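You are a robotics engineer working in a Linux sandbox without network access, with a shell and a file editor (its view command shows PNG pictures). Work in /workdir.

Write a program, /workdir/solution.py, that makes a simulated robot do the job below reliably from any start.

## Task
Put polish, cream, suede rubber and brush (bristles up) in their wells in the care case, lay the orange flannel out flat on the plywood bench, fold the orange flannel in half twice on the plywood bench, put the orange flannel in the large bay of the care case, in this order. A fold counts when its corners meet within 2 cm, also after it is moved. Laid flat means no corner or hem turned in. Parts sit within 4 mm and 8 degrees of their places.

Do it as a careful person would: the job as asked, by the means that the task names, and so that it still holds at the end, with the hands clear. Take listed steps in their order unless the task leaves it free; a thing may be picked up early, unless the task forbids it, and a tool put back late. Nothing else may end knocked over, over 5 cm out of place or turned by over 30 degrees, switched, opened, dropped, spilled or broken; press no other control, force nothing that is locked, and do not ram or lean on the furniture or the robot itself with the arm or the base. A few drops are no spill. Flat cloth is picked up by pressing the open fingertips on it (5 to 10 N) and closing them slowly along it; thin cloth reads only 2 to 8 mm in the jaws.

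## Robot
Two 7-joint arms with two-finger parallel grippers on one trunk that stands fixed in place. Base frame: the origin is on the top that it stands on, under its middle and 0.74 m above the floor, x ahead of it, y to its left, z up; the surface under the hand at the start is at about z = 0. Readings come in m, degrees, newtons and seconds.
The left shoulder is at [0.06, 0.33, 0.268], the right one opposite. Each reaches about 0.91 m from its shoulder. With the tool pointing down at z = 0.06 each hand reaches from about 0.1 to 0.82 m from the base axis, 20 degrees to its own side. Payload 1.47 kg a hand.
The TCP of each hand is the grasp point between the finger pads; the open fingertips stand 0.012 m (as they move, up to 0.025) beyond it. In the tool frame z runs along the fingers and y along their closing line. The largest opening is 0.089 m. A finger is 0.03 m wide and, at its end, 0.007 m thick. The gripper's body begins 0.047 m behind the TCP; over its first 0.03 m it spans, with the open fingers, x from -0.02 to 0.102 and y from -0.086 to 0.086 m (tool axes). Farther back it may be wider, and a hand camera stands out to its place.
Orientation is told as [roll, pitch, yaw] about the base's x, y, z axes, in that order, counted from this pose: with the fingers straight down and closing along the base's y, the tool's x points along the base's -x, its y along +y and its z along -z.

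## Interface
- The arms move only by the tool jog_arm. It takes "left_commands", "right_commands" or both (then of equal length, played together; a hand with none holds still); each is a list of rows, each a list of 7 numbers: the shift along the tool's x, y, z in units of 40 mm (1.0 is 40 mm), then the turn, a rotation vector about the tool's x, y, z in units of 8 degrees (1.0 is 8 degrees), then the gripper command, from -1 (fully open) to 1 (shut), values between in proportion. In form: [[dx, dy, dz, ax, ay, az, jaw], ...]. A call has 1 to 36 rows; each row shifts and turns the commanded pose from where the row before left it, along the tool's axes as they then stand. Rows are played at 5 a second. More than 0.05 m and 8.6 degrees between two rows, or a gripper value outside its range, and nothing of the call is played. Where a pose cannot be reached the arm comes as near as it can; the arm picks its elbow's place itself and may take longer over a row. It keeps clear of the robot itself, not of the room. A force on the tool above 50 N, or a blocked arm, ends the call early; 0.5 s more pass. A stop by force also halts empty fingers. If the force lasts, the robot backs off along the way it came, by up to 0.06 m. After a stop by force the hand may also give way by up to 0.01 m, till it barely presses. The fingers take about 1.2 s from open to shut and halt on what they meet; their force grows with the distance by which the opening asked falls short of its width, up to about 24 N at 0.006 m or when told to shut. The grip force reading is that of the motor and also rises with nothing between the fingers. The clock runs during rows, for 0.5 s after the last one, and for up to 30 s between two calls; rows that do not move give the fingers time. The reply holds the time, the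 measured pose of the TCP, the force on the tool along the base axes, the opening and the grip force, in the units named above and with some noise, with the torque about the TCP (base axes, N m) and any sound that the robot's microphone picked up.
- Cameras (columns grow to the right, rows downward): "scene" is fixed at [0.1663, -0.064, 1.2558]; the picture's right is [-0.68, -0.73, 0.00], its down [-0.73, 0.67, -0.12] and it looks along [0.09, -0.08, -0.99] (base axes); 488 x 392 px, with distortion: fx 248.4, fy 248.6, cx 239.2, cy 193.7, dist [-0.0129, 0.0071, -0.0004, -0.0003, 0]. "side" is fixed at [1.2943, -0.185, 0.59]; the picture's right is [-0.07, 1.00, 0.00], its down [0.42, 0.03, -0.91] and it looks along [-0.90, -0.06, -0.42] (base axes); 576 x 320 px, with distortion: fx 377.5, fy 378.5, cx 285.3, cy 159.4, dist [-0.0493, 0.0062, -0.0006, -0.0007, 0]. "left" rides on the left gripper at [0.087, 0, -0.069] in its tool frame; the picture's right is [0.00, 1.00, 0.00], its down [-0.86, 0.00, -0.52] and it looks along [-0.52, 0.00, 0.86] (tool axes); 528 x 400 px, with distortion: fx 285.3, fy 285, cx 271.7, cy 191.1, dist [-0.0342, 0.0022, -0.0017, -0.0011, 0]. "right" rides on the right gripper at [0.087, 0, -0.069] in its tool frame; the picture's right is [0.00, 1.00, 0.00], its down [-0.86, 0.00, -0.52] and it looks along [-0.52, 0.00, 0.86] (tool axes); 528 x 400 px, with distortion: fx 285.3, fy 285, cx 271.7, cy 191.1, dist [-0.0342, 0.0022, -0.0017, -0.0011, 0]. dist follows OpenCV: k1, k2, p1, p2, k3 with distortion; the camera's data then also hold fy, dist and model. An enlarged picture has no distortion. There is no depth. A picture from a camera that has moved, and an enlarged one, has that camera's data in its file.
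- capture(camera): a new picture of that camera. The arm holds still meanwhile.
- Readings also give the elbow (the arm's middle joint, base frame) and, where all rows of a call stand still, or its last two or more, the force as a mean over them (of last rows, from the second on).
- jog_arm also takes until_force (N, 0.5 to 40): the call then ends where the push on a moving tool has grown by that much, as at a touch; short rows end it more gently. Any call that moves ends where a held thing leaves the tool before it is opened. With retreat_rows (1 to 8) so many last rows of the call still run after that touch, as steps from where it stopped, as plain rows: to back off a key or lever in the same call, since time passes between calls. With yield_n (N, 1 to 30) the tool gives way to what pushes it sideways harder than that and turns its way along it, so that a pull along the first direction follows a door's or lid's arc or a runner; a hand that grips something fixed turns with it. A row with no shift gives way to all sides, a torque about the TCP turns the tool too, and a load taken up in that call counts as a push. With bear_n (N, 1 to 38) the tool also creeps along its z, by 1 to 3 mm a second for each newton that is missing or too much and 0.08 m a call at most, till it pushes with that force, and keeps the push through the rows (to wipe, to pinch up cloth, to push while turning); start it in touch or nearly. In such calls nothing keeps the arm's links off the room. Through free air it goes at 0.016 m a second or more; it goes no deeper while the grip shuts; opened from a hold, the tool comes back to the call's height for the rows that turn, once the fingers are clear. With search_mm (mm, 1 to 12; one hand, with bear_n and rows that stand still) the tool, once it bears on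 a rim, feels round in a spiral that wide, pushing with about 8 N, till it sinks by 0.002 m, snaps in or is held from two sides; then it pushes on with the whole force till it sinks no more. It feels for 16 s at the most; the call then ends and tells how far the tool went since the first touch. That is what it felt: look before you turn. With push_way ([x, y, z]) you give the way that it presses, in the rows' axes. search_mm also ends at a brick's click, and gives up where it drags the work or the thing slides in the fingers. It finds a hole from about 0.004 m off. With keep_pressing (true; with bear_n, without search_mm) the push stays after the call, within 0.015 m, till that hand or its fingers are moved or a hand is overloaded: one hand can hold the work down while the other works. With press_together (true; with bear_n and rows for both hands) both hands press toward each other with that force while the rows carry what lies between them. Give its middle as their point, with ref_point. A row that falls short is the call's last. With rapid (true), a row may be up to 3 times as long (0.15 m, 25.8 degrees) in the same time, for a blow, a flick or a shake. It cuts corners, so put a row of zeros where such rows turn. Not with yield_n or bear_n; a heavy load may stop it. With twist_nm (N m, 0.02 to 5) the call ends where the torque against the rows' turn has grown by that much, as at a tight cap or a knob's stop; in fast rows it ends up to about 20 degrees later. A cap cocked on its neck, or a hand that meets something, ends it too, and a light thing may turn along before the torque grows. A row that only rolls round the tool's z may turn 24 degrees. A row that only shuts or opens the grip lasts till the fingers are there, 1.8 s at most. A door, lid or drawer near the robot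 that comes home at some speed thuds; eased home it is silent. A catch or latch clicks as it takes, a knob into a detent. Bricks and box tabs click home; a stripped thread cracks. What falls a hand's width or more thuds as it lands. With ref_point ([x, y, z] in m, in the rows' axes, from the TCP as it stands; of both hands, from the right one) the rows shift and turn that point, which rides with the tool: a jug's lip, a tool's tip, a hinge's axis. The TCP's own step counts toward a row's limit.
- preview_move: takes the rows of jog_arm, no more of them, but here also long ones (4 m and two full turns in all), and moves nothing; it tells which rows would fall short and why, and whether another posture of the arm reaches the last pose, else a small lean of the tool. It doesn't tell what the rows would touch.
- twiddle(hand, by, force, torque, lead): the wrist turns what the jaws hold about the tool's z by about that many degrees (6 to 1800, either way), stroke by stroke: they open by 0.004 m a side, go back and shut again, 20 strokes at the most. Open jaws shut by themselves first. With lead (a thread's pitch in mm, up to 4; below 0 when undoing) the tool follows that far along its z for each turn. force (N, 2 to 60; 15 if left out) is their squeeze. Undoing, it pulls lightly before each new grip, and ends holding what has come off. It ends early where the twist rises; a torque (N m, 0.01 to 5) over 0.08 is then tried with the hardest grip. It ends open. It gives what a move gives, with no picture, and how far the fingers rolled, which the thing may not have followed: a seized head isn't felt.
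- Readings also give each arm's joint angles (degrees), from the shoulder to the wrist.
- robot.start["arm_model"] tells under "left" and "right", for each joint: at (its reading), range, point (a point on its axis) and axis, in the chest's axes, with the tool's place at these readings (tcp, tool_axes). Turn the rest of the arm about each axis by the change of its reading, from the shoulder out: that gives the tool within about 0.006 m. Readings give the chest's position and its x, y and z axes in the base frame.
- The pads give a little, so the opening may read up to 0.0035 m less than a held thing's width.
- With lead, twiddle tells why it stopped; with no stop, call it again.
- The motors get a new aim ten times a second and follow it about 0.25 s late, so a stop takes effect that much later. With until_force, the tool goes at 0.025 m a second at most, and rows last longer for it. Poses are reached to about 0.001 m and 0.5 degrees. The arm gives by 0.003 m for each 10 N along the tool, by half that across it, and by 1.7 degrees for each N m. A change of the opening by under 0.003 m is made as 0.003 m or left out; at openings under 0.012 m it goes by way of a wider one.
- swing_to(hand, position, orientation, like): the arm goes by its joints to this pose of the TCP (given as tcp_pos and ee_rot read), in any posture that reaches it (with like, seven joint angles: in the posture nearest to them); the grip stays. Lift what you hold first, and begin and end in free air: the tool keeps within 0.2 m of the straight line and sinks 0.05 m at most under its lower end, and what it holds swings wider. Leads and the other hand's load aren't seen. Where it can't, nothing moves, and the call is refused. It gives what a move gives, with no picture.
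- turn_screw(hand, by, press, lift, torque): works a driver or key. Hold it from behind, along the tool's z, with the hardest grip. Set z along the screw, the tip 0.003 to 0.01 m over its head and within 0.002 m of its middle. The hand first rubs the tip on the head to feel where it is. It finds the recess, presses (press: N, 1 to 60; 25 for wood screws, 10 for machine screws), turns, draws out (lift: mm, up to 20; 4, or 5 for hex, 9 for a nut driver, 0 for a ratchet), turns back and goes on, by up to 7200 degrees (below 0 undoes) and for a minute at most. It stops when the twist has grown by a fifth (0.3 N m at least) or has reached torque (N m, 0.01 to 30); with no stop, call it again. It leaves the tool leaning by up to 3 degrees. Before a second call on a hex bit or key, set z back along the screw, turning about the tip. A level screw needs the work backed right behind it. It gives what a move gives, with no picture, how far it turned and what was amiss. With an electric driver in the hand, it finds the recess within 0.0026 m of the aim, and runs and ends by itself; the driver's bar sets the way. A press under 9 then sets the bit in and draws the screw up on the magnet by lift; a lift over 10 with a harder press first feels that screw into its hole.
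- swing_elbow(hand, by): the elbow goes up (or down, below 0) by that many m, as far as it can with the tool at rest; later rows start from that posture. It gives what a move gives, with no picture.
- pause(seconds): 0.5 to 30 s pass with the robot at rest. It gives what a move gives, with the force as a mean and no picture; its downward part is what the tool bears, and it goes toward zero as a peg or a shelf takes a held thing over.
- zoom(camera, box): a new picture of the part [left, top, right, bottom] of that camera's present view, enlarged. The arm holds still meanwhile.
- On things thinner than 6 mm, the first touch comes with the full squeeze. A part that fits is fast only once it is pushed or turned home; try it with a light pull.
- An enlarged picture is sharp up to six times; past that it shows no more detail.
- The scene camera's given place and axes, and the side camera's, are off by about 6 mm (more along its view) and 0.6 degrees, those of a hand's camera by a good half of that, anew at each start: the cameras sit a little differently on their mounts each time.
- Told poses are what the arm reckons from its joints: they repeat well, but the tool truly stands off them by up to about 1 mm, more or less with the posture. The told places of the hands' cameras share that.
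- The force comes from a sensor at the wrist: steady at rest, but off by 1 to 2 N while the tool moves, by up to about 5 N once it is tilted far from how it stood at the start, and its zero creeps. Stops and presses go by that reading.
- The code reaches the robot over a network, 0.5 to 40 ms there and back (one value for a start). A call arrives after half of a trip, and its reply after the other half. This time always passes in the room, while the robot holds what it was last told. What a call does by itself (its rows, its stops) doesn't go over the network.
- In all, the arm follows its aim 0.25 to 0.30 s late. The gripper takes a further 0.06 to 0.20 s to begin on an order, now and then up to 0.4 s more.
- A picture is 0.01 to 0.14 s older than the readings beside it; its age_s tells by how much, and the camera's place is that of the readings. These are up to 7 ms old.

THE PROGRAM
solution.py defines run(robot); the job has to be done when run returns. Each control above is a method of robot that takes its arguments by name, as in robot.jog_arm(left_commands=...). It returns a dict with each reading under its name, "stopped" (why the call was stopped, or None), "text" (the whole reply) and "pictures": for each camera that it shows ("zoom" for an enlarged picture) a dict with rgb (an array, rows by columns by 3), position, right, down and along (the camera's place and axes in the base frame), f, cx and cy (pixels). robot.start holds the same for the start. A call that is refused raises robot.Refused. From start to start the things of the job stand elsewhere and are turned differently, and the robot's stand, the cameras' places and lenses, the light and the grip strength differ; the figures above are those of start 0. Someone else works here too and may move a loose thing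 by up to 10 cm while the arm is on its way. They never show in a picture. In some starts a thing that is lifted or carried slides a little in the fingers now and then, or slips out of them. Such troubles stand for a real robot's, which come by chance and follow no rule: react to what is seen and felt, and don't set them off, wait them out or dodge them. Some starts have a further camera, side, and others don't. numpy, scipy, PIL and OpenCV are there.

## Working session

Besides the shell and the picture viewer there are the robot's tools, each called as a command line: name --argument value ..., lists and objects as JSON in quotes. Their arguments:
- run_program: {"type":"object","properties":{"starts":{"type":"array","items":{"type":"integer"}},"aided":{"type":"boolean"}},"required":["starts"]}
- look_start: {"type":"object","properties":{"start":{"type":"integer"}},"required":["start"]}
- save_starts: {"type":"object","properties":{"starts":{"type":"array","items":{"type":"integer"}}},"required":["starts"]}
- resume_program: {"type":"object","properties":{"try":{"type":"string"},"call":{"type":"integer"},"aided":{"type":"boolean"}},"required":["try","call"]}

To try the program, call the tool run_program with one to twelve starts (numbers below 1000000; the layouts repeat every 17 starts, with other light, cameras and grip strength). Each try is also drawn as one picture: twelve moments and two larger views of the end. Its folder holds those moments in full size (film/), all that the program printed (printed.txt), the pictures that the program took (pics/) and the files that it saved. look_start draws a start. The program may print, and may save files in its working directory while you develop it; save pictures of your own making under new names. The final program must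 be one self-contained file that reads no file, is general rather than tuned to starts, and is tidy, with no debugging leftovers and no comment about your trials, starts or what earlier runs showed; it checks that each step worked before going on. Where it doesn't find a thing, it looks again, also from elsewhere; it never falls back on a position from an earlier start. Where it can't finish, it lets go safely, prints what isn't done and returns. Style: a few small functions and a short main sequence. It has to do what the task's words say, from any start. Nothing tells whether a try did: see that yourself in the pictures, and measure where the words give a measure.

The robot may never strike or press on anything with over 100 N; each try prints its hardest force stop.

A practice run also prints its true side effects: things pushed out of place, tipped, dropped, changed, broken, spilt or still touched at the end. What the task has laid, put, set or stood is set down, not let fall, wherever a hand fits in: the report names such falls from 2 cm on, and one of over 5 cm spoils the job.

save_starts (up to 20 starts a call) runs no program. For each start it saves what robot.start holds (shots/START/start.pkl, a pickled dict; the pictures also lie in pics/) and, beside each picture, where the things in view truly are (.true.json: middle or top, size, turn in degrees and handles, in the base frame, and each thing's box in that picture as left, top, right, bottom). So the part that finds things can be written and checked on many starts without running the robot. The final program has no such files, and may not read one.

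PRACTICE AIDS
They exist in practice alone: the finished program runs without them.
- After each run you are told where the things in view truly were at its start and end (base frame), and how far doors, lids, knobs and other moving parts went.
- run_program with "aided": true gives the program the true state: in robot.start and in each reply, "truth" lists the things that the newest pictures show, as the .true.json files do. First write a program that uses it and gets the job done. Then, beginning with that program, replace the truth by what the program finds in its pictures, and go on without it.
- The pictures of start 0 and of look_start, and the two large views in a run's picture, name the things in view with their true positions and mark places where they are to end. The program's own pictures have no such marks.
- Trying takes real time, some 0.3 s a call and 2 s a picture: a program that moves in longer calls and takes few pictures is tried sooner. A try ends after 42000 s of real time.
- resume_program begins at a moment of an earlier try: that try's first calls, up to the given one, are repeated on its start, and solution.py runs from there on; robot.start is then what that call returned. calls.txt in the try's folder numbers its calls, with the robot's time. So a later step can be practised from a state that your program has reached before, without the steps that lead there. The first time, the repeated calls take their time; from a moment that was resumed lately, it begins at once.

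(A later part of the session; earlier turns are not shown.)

run_program --starts '[58,63,64,65,66,67,69,72,75,77,79,84]' --aided true

```text
start 58: the program ran to its end; ended at 1301 s after 758 calls; force stops 0; side effects: none; picture: runs/066_start58/film.png
truly, at the start (base frame, m): red polish tin middle [0.272, -0.365, 0.025], turned 90.0 degrees; blue cream jar middle [0.171, -0.126, 0.02], turned -86.0 degrees; shoe brush middle [0.272, -0.245, 0.028], turned 90.0 degrees; grey suede rubber middle [0.237, 0.026, 0.012], turned 2.0 degrees; orange flannel middle [0.413, 0.148, 0.016], its own corners [[0.505, 0.155, 0.012], [0.412, 0.21, 0.001], [0.284, 0.132, 0.005], [0.447, 0.062, 0.001]], 31% lying open; plywood bench top [0.202, -0.26, 0.0], turned 90.0 degrees; large bay of the care case top [0.442, -0.282, 0.017], turned 90.0 degrees; wooden care case middle [0.442, -0.21, 0.027], turned 90.0 degrees; care kit board middle [0.387, -0.21, 0.006], turned 90.0 degrees
truly, at the end (base frame, m): red polish tin middle [0.503, -0.141, 0.03], turned 114.0 degrees; blue cream jar middle [0.502, -0.076, 0.038], turned 94.0 degrees; shoe brush middle [0.435, -0.111, 0.033], turned 89.0 degrees; grey suede rubber middle [0.372, -0.111, 0.029], turned -90.0 degrees; orange flannel middle [0.445, -0.273, 0.021], its own corners [[0.513, -0.202, 0.018], [0.516, -0.205, 0.018], [0.515, -0.202, 0.019], [0.514, -0.209, 0.024]], 27% lying open; plywood bench top [0.202, -0.26, 0.0], turned 90.0 degrees; large bay of the care case top [0.442, -0.282, 0.017], turned 90.0 degrees; far heel margin middle [0.158, 0.623, 0.186], turned to 74.5 degrees (shut 0.0, open 80.0)
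truly, parts that move: far heel margin turns from 0 (shut) to 80 (open) degrees: 74.5 at the start, 74.5 to 74.5 on the way, 74.5 at the end; near heel margin turns from 0 (shut) to 80 (open) degrees: 77.1 at the start, 77.1 to 77.1 on the way, 77.1 at the end; near waist margin turns from 0 (shut) to 80 (open) degrees: 75.9 at the start, 75.9 to 75.9 on the way, 75.9 at the end

start 63: the program ran to its end; ended at 1228 s after 689 calls; force stops 0; side effects: none; picture: runs/066_start63/film.png
truly, at the start (base frame, m): red polish tin middle [0.222, -0.315, 0.025], turned 90.0 degrees; blue cream jar middle [0.147, -0.031, 0.026], turned 64.0 degrees; shoe brush middle [0.199, -0.164, 0.028], turned 166.0 degrees; grey suede rubber middle [0.141, 0.04, 0.012], turned 168.0 degrees; orange flannel middle [0.282, 0.147, 0.019], its own corners [[0.37, 0.157, 0.001], [0.267, 0.213, 0.002], [0.181, 0.149, 0.003], [0.359, 0.062, 0.004]], 29% lying open; plywood bench top [0.152, -0.21, 0.0], turned 90.0 degrees; large bay of the care case top [0.392, -0.232, 0.017], turned 90.0 degrees; wooden care case middle [0.392, -0.16, 0.027], turned 90.0 degrees; care kit board middle [0.337, -0.16, 0.006], turned 90.0 degrees
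truly, at the end (base frame, m): red polish tin middle [0.452, -0.093, 0.03], turned 110.0 degrees; blue cream jar middle [0.452, -0.026, 0.038], turned -122.0 degrees; shoe brush middle [0.385, -0.061, 0.033], turned 90.0 degrees; grey suede rubber middle [0.322, -0.06, 0.029], turned 90.0 degrees; orange flannel middle [0.396, -0.229, 0.022], its own corners [[0.465, -0.161, 0.022], [0.467, -0.164, 0.021], [0.462, -0.156, 0.018], [0.467, -0.168, 0.026]], 26% lying open; plywood bench top [0.152, -0.21, 0.0], turned 90.0 degrees; large bay of the care case top [0.392, -0.233, 0.017], turned 90.0 degrees; near heel margin middle [0.166, 0.673, 0.186], turned to 77.1 degrees (shut 0.0, open 80.0); far heel margin middle [0.108, 0.673, 0.186], turned to 74.5 degrees (shut 0.0, open 80.0)
truly, parts that move: near heel margin turns from 0 (shut) to 80 (open) degrees: 77.1 at the start, 77.1 to 77.1 on the way, 77.1 at the end; far heel margin turns from 0 (shut) to 80 (open) degrees: 74.5 at the start, 74.5 to 74.5 on the way, 74.5 at the end

start 64: the program ran to its end; ended at 939 s after 550 calls; force stops 0; side effects: none; picture: runs/066_start64/film.png
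truly, at the start (base frame, m): red polish tin middle [0.222, -0.315, 0.025], turned 90.0 degrees; blue cream jar middle [0.169, 0.05, 0.021], turned 166.0 degrees; shoe brush middle [0.152, -0.149, 0.026], turned 6.0 degrees; grey suede rubber middle [0.183, -0.081, 0.024], turned -15.0 degrees; orange flannel middle [0.259, 0.144, 0.019], its own corners [[0.339, 0.167, 0.001], [0.255, 0.222, 0.002], [0.184, 0.15, 0.048], [0.342, 0.073, 0.005]], 24% lying open; plywood bench top [0.152, -0.21, 0.0], turned 90.0 degrees; large bay of the care case top [0.392, -0.232, 0.017], turned 90.0 degrees; wooden care case middle [0.392, -0.16, 0.027], turned 90.0 degrees; care kit board middle [0.337, -0.16, 0.006], turned 90.0 degrees
truly, at the end (base frame, m): red polish tin middle [0.452, -0.092, 0.03], turned 108.0 degrees; blue cream jar middle [0.451, -0.026, 0.038], turned 161.0 degrees; shoe brush middle [0.382, -0.061, 0.033], turned 90.0 degrees; grey suede rubber middle [0.321, -0.061, 0.029], turned -90.0 degrees; orange flannel middle [0.392, -0.226, 0.022], its own corners [[0.464, -0.155, 0.021], [0.463, -0.159, 0.019], [0.458, -0.155, 0.018], [0.462, -0.16, 0.025]], 26% lying open; plywood bench top [0.152, -0.21, 0.0], turned 90.0 degrees; large bay of the care case top [0.392, -0.233, 0.017], turned 90.0 degrees; near heel margin middle [0.166, 0.673, 0.186], turned to 77.1 degrees (shut 0.0, open 80.0); far heel margin middle [0.108, 0.673, 0.186], turned to 74.5 degrees (shut 0.0, open 80.0)
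truly, parts that move: near heel margin turns from 0 (shut) to 80 (open) degrees: 77.1 at the start, 77.1 to 77.1 on the way, 77.1 at the end; far heel margin turns from 0 (shut) to 80 (open) degrees: 74.5 at the start, 74.5 to 74.5 on the way, 74.5 at the end

start 65: the program ran to its end; ended at 312 s after 240 calls; force stops 0; side effects: none; picture: runs/066_start65/film.png
truly, at the start (base frame, m): red polish tin middle [0.222, -0.315, 0.025], turned 90.0 degrees; blue cream jar middle [0.195, -0.019, 0.033], turned 33.0 degrees; shoe brush middle [0.218, -0.147, 0.028], turned -133.0 degrees; grey suede rubber middle [0.24, 0.075, 0.012], turned 168.0 degrees; orange flannel middle [0.263, 0.203, 0.019], its own corners [[0.348, 0.229, 0.006], [0.242, 0.277, 0.002], [0.155, 0.143, 0.001], [0.361, 0.15, 0.003]], 30% lying open; plywood bench top [0.152, -0.21, 0.0], turned 90.0 degrees; large bay of the care case top [0.392, -0.232, 0.017], turned 90.0 degrees; wooden care case middle [0.392, -0.16, 0.027], turned 90.0 degrees; care kit board middle [0.337, -0.16, 0.006], turned 90.0 degrees
truly, at the end (base frame, m): red polish tin middle [0.452, -0.093, 0.03], turned 105.0 degrees; blue cream jar middle [0.453, -0.027, 0.038], turned 35.0 degrees; shoe brush middle [0.218, -0.147, 0.028], turned -133.0 degrees; grey suede rubber middle [0.381, -0.225, 0.029], turned -180.0 degrees; orange flannel middle [0.304, -0.071, 0.032], its own corners [[0.26, 0.072, 0.001], [0.206, 0.009, 0.014], [0.296, -0.258, 0.049], [0.325, -0.038, 0.041]], 45% lying open; plywood bench top [0.152, -0.21, 0.0], turned 90.0 degrees; large bay of the care case top [0.392, -0.232, 0.017], turned 90.0 degrees; near heel margin middle [0.166, 0.673,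 0.186], turned to 77.1 degrees (shut 0.0, open 80.0); far heel margin middle [0.108, 0.673, 0.186], turned to 74.5 degrees (shut 0.0, open 80.0)
truly, parts that move: near heel margin turns from 0 (shut) to 80 (open) degrees: 77.1 at the start, 77.1 to 77.1 on the way, 77.1 at the end; far heel margin turns from 0 (shut) to 80 (open) degrees: 74.5 at the start, 74.5 to 74.5 on the way, 74.5 at the end; near waist margin turns from 0 (shut) to 80 (open) degrees: 75.9 at the start, 75.9 to 75.9 on the way, 75.9 at the end; far waist margin turns from 0 (shut) to 80 (open) degrees: 74.1 at the start, 74.1 to 74.1 on the way, 74.1 at the end
Not finished: the care case was not found. The later steps are not done either.

start 66: the program ran to its end; ended at 567 s after 355 calls; force stops 0; side effects: care flannel on the floor; picture: runs/066_start66/film.png
truly, at the start (base frame, m): red polish tin middle [0.222, -0.315, 0.025], turned 90.0 degrees; blue cream jar middle [0.176, 0.072, 0.021], turned 153.0 degrees; shoe brush middle [0.222, -0.195, 0.028], turned 90.0 degrees; grey suede rubber middle [0.158, -0.056, 0.021], turned -136.0 degrees; orange flannel middle [0.287, 0.219, 0.02], its own corners [[0.368, 0.234, 0.005], [0.283, 0.296, 0.002], [0.268, 0.214, 0.044], [0.347, 0.147, 0.004]], 22% lying open; plywood bench top [0.152, -0.21, 0.0], turned 90.0 degrees; large bay of the care case top [0.392, -0.232, 0.017], turned 90.0 degrees; wooden care case middle [0.392, -0.16, 0.027], turned 90.0 degrees; care kit board middle [0.337, -0.16, 0.006], turned 90.0 degrees
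truly, at the end (base frame, m): red polish tin middle [0.454, -0.093, 0.03], turned 105.0 degrees; blue cream jar middle [0.456, -0.028, 0.038], turned 150.0 degrees; shoe brush middle [0.386, -0.061, 0.033], turned 89.0 degrees; grey suede rubber middle [0.324, -0.059, 0.029], turned -92.0 degrees; orange flannel middle [0.278, 0.464, -0.725], its own corners [[0.394, 0.542, -0.737], [0.261, 0.53, -0.721], [0.257, 0.492, -0.732], [0.271, 0.463, -0.738]], 22% lying open; plywood bench top [0.152, -0.21, 0.0], turned 90.0 degrees; large bay of the care case top [0.389, -0.233, 0.017], turned 89.0 degrees; near heel margin middle [0.166, 0.673, 0.186], turned to 77.1 degrees (shut 0.0, open 80.0); near waist margin middle [0.17, 0.726, 0.186], turned to 75.9 degrees (shut 0.0, open 80.0); far heel margin middle [0.108, 0.673, 0.186], turned to 74.5 degrees (shut 0.0, open 80.0); far waist margin middle [0.104, 0.726, 0.186], turned to 74.1 degrees (shut 0.0, open 80.0)
truly, parts that move: near heel margin turns from 0 (shut) to 80 (open) degrees: 77.1 at the start, 77.1 to 77.1 on the way, 77.1 at the end; near waist margin turns from 0 (shut) to 80 (open) degrees: 75.9 at the start, 75.9 to 75.9 on the way, 75.9 at the end; far heel margin turns from 0 (shut) to 80 (open) degrees: 74.5 at the start, 74.5 to 74.5 on the way, 74.5 at the end; far waist margin turns from 0 (shut) to 80 (open) degrees: 74.1 at the start, 74.1 to 74.1 on the way, 74.1 at the end
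Not finished: the flannel was not found. The later steps are not done either.

start 67: the program ran to its end; ended at 1282 s after 731 calls; force stops 0; side effects: none; picture: runs/066_start67/film.png
truly, at the start (base frame, m): red polish tin middle [0.272, -0.315, 0.025], turned 90.0 degrees; blue cream jar middle [0.192, -0.046, 0.021], turned 63.0 degrees; shoe brush middle [0.214, -0.169, 0.028], turned 13.0 degrees; grey suede rubber middle [0.33, 0.073, 0.012], turned 91.0 degrees; orange flannel middle [0.306, 0.239, 0.021], its own corners [[0.382, 0.26, 0.001], [0.273, 0.29, 0.002], [0.244, 0.266, 0.025], [0.394, 0.145, 0.003]], 23% lying open; plywood bench top [0.202, -0.21, 0.0], turned 90.0 degrees; large bay of the care case top [0.442, -0.232, 0.017], turned 90.0 degrees; wooden care case middle [0.442, -0.16, 0.027], turned 90.0 degrees; care kit board middle [0.387, -0.16, 0.006], turned 90.0 degrees
truly, at the end (base frame, m): red polish tin middle [0.502, -0.091, 0.03], turned 33.0 degrees; blue cream jar middle [0.502, -0.027, 0.038], turned 67.0 degrees; shoe brush middle [0.434, -0.059, 0.033], turned -90.0 degrees; grey suede rubber middle [0.371, -0.061, 0.029], turned 90.0 degrees; orange flannel middle [0.445, -0.225, 0.022], its own corners [[0.515, -0.158, 0.019], [0.517, -0.155, 0.02], [0.517, -0.158, 0.026], [0.513, -0.159, 0.018]], 27% lying open; plywood bench top [0.202, -0.21, 0.0], turned 90.0 degrees; large bay of the care case top [0.442, -0.232, 0.017], turned 90.0 degrees; far ball margin middle [0.15, 0.779, 0.186], turned to 76.6 degrees (shut 0.0, open 80.0)
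truly, parts that move: near waist margin turns from 0 (shut) to 80 (open) degrees: 75.9 at the start, 75.9 to 75.9 on the way, 75.9 at the end; far heel margin turns from 0 (shut) to 80 (open) degrees: 74.5 at the start, 74.5 to 74.5 on the way, 74.5 at the end; far waist margin turns from 0 (shut) to 80 (open) degrees: 74.1 at the start, 74.1 to 74.1 on the way, 74.1 at the end; far ball margin turns from 0 (shut) to 80 (open) degrees: 76.6 at the start, 76.6 to 76.6 on the way, 76.6 at the end

start 69: the program ran to its end; ended at 890 s after 545 calls; force stops 0; side effects: none; picture: runs/066_start69/film.png
truly, at the start (base frame, m): red polish tin middle [0.222, -0.365, 0.025], turned 90.0 degrees; blue cream jar middle [0.134, -0.107, 0.021], turned 119.0 degrees; shoe brush middle [0.153, -0.213, 0.026], turned 161.0 degrees; grey suede rubber middle [0.153, 0.005, 0.012], turned 36.0 degrees; orange flannel middle [0.257, 0.154, 0.018], its own corners [[0.348, 0.184, 0.013], [0.241, 0.222, 0.001], [0.165, 0.089, 0.001], [0.339, 0.09, 0.002]], 26% lying open; plywood bench top [0.152, -0.26, 0.0], turned 90.0 degrees; large bay of the care case top [0.392, -0.282, 0.017], turned 90.0 degrees; wooden care case middle [0.392, -0.21, 0.027], turned 90.0 degrees; care kit board middle [0.337, -0.21, 0.006], turned 90.0 degrees
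truly, at the end (base frame, m): red polish tin middle [0.453, -0.144, 0.03], turned 50.0 degrees; blue cream jar middle [0.455, -0.078, 0.038], turned 113.0 degrees; shoe brush middle [0.386, -0.11, 0.033], turned -90.0 degrees; grey suede rubber middle [0.324, -0.109, 0.029], turned 89.0 degrees; orange flannel middle [0.396, -0.276, 0.021], its own corners [[0.465, -0.208, 0.023], [0.467, -0.206, 0.021], [0.466, -0.207, 0.019], [0.463, -0.21, 0.018]], 26% lying open; plywood bench top [0.152, -0.26, 0.0], turned 90.0 degrees; large bay of the care case top [0.393, -0.283, 0.017], turned 90.0 degrees; near heel margin middle [0.166, 0.623, 0.186], turned to 77.1 degrees (shut 0.0, open 80.0); near waist margin middle [0.17, 0.676, 0.186], turned to 75.9 degrees (shut 0.0, open 80.0); far heel margin middle [0.108, 0.623, 0.186], turned to 74.5 degrees (shut 0.0, open 80.0); near ball margin middle [0.176, 0.729, 0.187], turned to 77.9 degrees (shut 0.0, open 80.0); far waist margin middle [0.104, 0.676, 0.186], turned to 74.1 degrees (shut 0.0, open 80.0); far ball margin middle [0.1, 0.729, 0.186], turned to 76.6 degrees (shut 0.0, open 80.0)
truly, parts that move: near heel margin turns from 0 (shut) to 80 (open) degrees: 77.1 at the start, 77.1 to 77.1 on the way, 77.1 at the end; near waist margin turns from 0 (shut) to 80 (open) degrees: 75.9 at the start, 75.9 to 75.9 on the way, 75.9 at the end; far heel margin turns from 0 (shut) to 80 (open) degrees: 74.5 at the start, 74.5 to 74.5 on the way, 74.5 at the end; near ball margin turns from 0 (shut) to 80 (open) degrees: 77.9 at the start, 77.9 to 77.9 on the way, 77.9 at the end; far waist margin turns from 0 (shut) to 80 (open) degrees: 74.1 at the start, 74.1 to 74.1 on the way, 74.1 at the end; far ball margin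 turns from 0 (shut) to 80 (open) degrees: 76.6 at the start, 76.6 to 76.6 on the way, 76.6 at the end

start 72: the program ran to its end; ended at 1090 s after 599 calls; force stops 0; side effects: none; picture: runs/066_start72/film.png
truly, at the start (base frame, m): red polish tin middle [0.222, -0.315, 0.025], turned 90.0 degrees; blue cream jar middle [0.148, 0.053, 0.021], turned -117.0 degrees; shoe brush middle [0.222, -0.195, 0.028], turned 90.0 degrees; grey suede rubber middle [0.155, -0.044, 0.021], turned 163.0 degrees; orange flannel middle [0.32, 0.152, 0.016], its own corners [[0.392, 0.196, 0.001], [0.285, 0.228, 0.002], [0.223, 0.127, 0.023], [0.443, 0.113, 0.003]], 33% lying open; plywood bench top [0.152, -0.21, 0.0], turned 90.0 degrees; large bay of the care case top [0.392, -0.232, 0.017], turned 90.0 degrees; wooden care case middle [0.392, -0.16, 0.027], turned 90.0 degrees; care kit board middle [0.337, -0.16, 0.006], turned 90.0 degrees
truly, at the end (base frame, m): red polish tin middle [0.453, -0.092, 0.03], turned 88.0 degrees; blue cream jar middle [0.452, -0.026, 0.038], turned -119.0 degrees; shoe brush middle [0.383, -0.06, 0.033], turned 90.0 degrees; grey suede rubber middle [0.323, -0.059, 0.029], turned -90.0 degrees; orange flannel middle [0.388, -0.223, 0.024], its own corners [[0.43, -0.139, 0.021], [0.458, -0.166, 0.018], [0.455, -0.155, 0.018], [0.441, -0.156, 0.021]], 25% lying open; plywood bench top [0.152, -0.21, 0.0], turned 90.0 degrees; large bay of the care case top [0.392, -0.232, 0.017], turned 90.0 degrees; near heel margin middle [0.166, 0.673, 0.186], turned to 77.1 degrees (shut 0.0, open 80.0)
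truly, parts that move: near heel margin turns from 0 (shut) to 80 (open) degrees: 77.1 at the start, 77.1 to 77.1 on the way, 77.1 at the end; far heel margin turns from 0 (shut) to 80 (open) degrees: 74.5 at the start, 74.5 to 74.5 on the way, 74.5 at the end; far waist margin turns from 0 (shut) to 80 (open) degrees: 74.1 at the start, 74.1 to 74.1 on the way, 74.1 at the end

start 75: the program ran to its end; ended at 761 s after 474 calls; force stops 0; side effects: none; picture: runs/066_start75/film.png
truly, at the start (base frame, m): red polish tin middle [0.272, -0.365, 0.025], turned 90.0 degrees; blue cream jar middle [0.171, -0.126, 0.02], turned -86.0 degrees; shoe brush middle [0.272, -0.245, 0.028], turned 90.0 degrees; grey suede rubber middle [0.237, 0.026, 0.012], turned 2.0 degrees; orange flannel middle [0.413, 0.148, 0.016], its own corners [[0.505, 0.155, 0.012], [0.412, 0.21, 0.001], [0.284, 0.132, 0.005], [0.447, 0.062, 0.001]], 31% lying open; plywood bench top [0.202, -0.26, 0.0], turned 90.0 degrees; large bay of the care case top [0.442, -0.282, 0.017], turned 90.0 degrees; wooden care case middle [0.442, -0.21, 0.027], turned 90.0 degrees; care kit board middle [0.387, -0.21, 0.006], turned 90.0 degrees
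truly, at the end (base frame, m): red polish tin middle [0.503, -0.141, 0.03], turned 101.0 degrees; blue cream jar middle [0.503, -0.077, 0.038], turned -80.0 degrees; shoe brush middle [0.434, -0.111, 0.033], turned 90.0 degrees; grey suede rubber middle [0.371, -0.111, 0.029], turned 90.0 degrees; orange flannel middle [0.443, -0.278, 0.021], its own corners [[0.513, -0.204, 0.022], [0.514, -0.206, 0.02], [0.511, -0.211, 0.019], [0.509, -0.214, 0.018]], 27% lying open; plywood bench top [0.202, -0.26, 0.0], turned 90.0 degrees; large bay of the care case top [0.442, -0.283, 0.017], turned 90.0 degrees; far heel margin middle [0.158, 0.623, 0.186], turned to 74.5 degrees (shut 0.0, open 80.0)
truly, parts that move: far heel margin turns from 0 (shut) to 80 (open) degrees: 74.5 at the start, 74.5 to 74.5 on the way, 74.5 at the end; near waist margin turns from 0 (shut) to 80 (open) degrees: 75.9 at the start, 75.9 to 75.9 on the way, 75.9 at the end

start 77: the program ran to its end; ended at 948 s after 510 calls; force stops 0; side effects: none; picture: runs/066_start77/film.png
truly, at the start (base frame, m): red polish tin middle [0.222, -0.315, 0.025], turned 90.0 degrees; blue cream jar middle [0.204, 0.063, 0.021], turned -48.0 degrees; shoe brush middle [0.222, -0.195, 0.028], turned 90.0 degrees; grey suede rubber middle [0.292, 0.062, 0.012], turned -39.0 degrees; orange flannel middle [0.336, 0.217, 0.018], its own corners [[0.413, 0.255, 0.001], [0.307, 0.289, 0.002], [0.235, 0.183, 0.003], [0.436, 0.149, 0.004]], 30% lying open; plywood bench top [0.152, -0.21, 0.0], turned 90.0 degrees; large bay of the care case top [0.392, -0.232, 0.017], turned 90.0 degrees; wooden care case middle [0.392, -0.16, 0.027], turned 90.0 degrees; care kit board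 middle [0.337, -0.16, 0.006], turned 90.0 degrees
truly, at the end (base frame, m): red polish tin middle [0.453, -0.094, 0.03], turned 103.0 degrees; blue cream jar middle [0.452, -0.027, 0.038], turned -46.0 degrees; shoe brush middle [0.384, -0.061, 0.033], turned 90.0 degrees; grey suede rubber middle [0.321, -0.06, 0.029], turned -90.0 degrees; orange flannel middle [0.392, -0.226, 0.022], its own corners [[0.466, -0.158, 0.021], [0.466, -0.172, 0.023], [0.462, -0.154, 0.019], [0.468, -0.165, 0.018]], 26% lying open; plywood bench top [0.152, -0.21, 0.0], turned 90.0 degrees; large bay of the care case top [0.392, -0.233, 0.017], turned 90.0 degrees; far heel margin middle [0.108, 0.673, 0.186], turned to 74.5 degrees (shut 0.0, open 80.0)
truly, parts that move: far heel margin turns from 0 (shut) to 80 (open) degrees: 74.5 at the start, 74.5 to 74.5 on the way, 74.5 at the end

start 79: the program ran to its end; ended at 1119 s after 610 calls; force stops 0; side effects: none; picture: runs/066_start79/film.png
truly, at the start (base frame, m): red polish tin middle [0.222, -0.315, 0.025], turned 90.0 degrees; blue cream jar middle [0.13, -0.108, 0.021], turned -84.0 degrees; shoe brush middle [0.222, -0.195, 0.028], turned 90.0 degrees; grey suede rubber middle [0.125, -0.019, 0.012], turned 5.0 degrees; orange flannel middle [0.381, 0.199, 0.017], its own corners [[0.472, 0.214, 0.001], [0.364, 0.272, 0.002], [0.271, 0.184, 0.001], [0.473, 0.125, 0.003]], 32% lying open; plywood bench top [0.152, -0.21, 0.0], turned 90.0 degrees; large bay of the care case top [0.392, -0.232, 0.017], turned 90.0 degrees; wooden care case middle [0.392, -0.16, 0.027], turned 90.0 degrees; care kit board middle [0.337, -0.16, 0.006], turned 90.0 degrees
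truly, at the end (base frame, m): red polish tin middle [0.453, -0.092, 0.03], turned 102.0 degrees; blue cream jar middle [0.454, -0.027, 0.038], turned -71.0 degrees; shoe brush middle [0.386, -0.061, 0.033], turned 90.0 degrees; grey suede rubber middle [0.324, -0.061, 0.029], turned 90.0 degrees; orange flannel middle [0.393, -0.224, 0.023], its own corners [[0.466, -0.153, 0.021], [0.46, -0.161, 0.02], [0.45, -0.149, 0.023], [0.468, -0.162, 0.023]], 27% lying open; plywood bench top [0.152, -0.21, 0.0], turned 90.0 degrees; large bay of the care case top [0.392, -0.233, 0.017], turned 90.0 degrees; near heel margin middle [0.166, 0.673, 0.186], turned to 77.1 degrees (shut 0.0, open 80.0); near waist margin middle [0.17, 0.726, 0.186], turned to 75.9 degrees (shut 0.0, open 80.0); far heel margin middle [0.108, 0.673, 0.186], turned to 74.5 degrees (shut 0.0, open 80.0); near ball margin middle [0.176, 0.779, 0.187], turned to 77.9 degrees (shut 0.0, open 80.0); far waist margin middle [0.104, 0.726, 0.186], turned to 74.1 degrees (shut 0.0, open 80.0); far ball margin middle [0.1, 0.779, 0.186], turned to 76.6 degrees (shut 0.0, open 80.0)
truly, parts that move: near heel margin turns from 0 (shut) to 80 (open) degrees: 77.1 at the start, 77.1 to 77.1 on the way, 77.1 at the end; near waist margin turns from 0 (shut) to 80 (open) degrees: 75.9 at the start, 75.9 to 75.9 on the way, 75.9 at the end; far heel margin turns from 0 (shut) to 80 (open) degrees: 74.5 at the start, 74.5 to 74.5 on the way, 74.5 at the end; near ball margin turns from 0 (shut) to 80 (open) degrees: 77.9 at the start, 77.9 to 77.9 on the way, 77.9 at the end; far waist margin turns from 0 (shut) to 80 (open) degrees: 74.1 at the start, 74.1 to 74.1 on the way, 74.1 at the end; far ball margin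 turns from 0 (shut) to 80 (open) degrees: 76.6 at the start, 76.6 to 76.6 on the way, 76.6 at the end

start 84: the program ran to its end; ended at 998 s after 579 calls; force stops 0; side effects: none; picture: runs/066_start84/film.png
truly, at the start (base frame, m): red polish tin middle [0.272, -0.315, 0.025], turned 90.0 degrees; blue cream jar middle [0.192, -0.046, 0.021], turned 63.0 degrees; shoe brush middle [0.214, -0.169, 0.028], turned 13.0 degrees; grey suede rubber middle [0.33, 0.073, 0.012], turned 91.0 degrees; orange flannel middle [0.306, 0.239, 0.021], its own corners [[0.382, 0.26, 0.001], [0.273, 0.29, 0.002], [0.244, 0.266, 0.025], [0.394, 0.145, 0.003]], 23% lying open; plywood bench top [0.202, -0.21, 0.0], turned 90.0 degrees; large bay of the care case top [0.442, -0.232, 0.017], turned 90.0 degrees; wooden care case middle [0.442, -0.16, 0.027], turned 90.0 degrees; care kit board middle [0.387, -0.16, 0.006], turned 90.0 degrees
truly, at the end (base frame, m): red polish tin middle [0.502, -0.092, 0.03], turned 90.0 degrees; blue cream jar middle [0.502, -0.026, 0.038], turned 66.0 degrees; shoe brush middle [0.435, -0.059, 0.033], turned 90.0 degrees; grey suede rubber middle [0.372, -0.06, 0.029], turned 90.0 degrees; orange flannel middle [0.444, -0.223, 0.021], its own corners [[0.516, -0.157, 0.02], [0.514, -0.163, 0.022], [0.51, -0.149, 0.018], [0.514, -0.153, 0.018]], 27% lying open; plywood bench top [0.202, -0.21, 0.0], turned 90.0 degrees; large bay of the care case top [0.442, -0.233, 0.017], turned 90.0 degrees; near heel margin middle [0.216, 0.673, 0.186], turned to 77.1 degrees (shut 0.0, open 80.0); far heel margin middle [0.158, 0.673, 0.186], turned to 74.5 degrees (shut 0.0, open 80.0); far waist margin middle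 [0.154, 0.726, 0.186], turned to 74.1 degrees (shut 0.0, open 80.0)
truly, parts that move: near heel margin turns from 0 (shut) to 80 (open) degrees: 77.1 at the start, 77.1 to 77.1 on the way, 77.1 at the end; far heel margin turns from 0 (shut) to 80 (open) degrees: 74.5 at the start, 74.5 to 74.5 on the way, 74.5 at the end; far waist margin turns from 0 (shut) to 80 (open) degrees: 74.1 at the start, 74.1 to 74.1 on the way, 74.1 at the end
```

```bash
cd /workdir; ls; ls runs | tail -30; mkdir -p bak/src_066; cp src/*.py bak/src_066/; wc -l src/*.py
```

```text
bak
dev
pics
runs
shots
solution.py
src
start0
064_start12
064_start4
064_start5
064_start6
064_start7
064_start8
065_start51
065_start52
065_start53
065_start54
065_start55
065_start56
065_start57
065_start58
065_start59
065_start60
065_start61
065_start62
066_start58
066_start63
066_start64
066_start65
066_start66
066_start67
066_start69
066_start72
066_start75
066_start77
066_start79
066_start84
  307 src/p1.py
  112 src/p2.py
  282 src/p3.py
  217 src/p4.py
  142 src/p5.py
  443 src/p6.py
 1503 total
```

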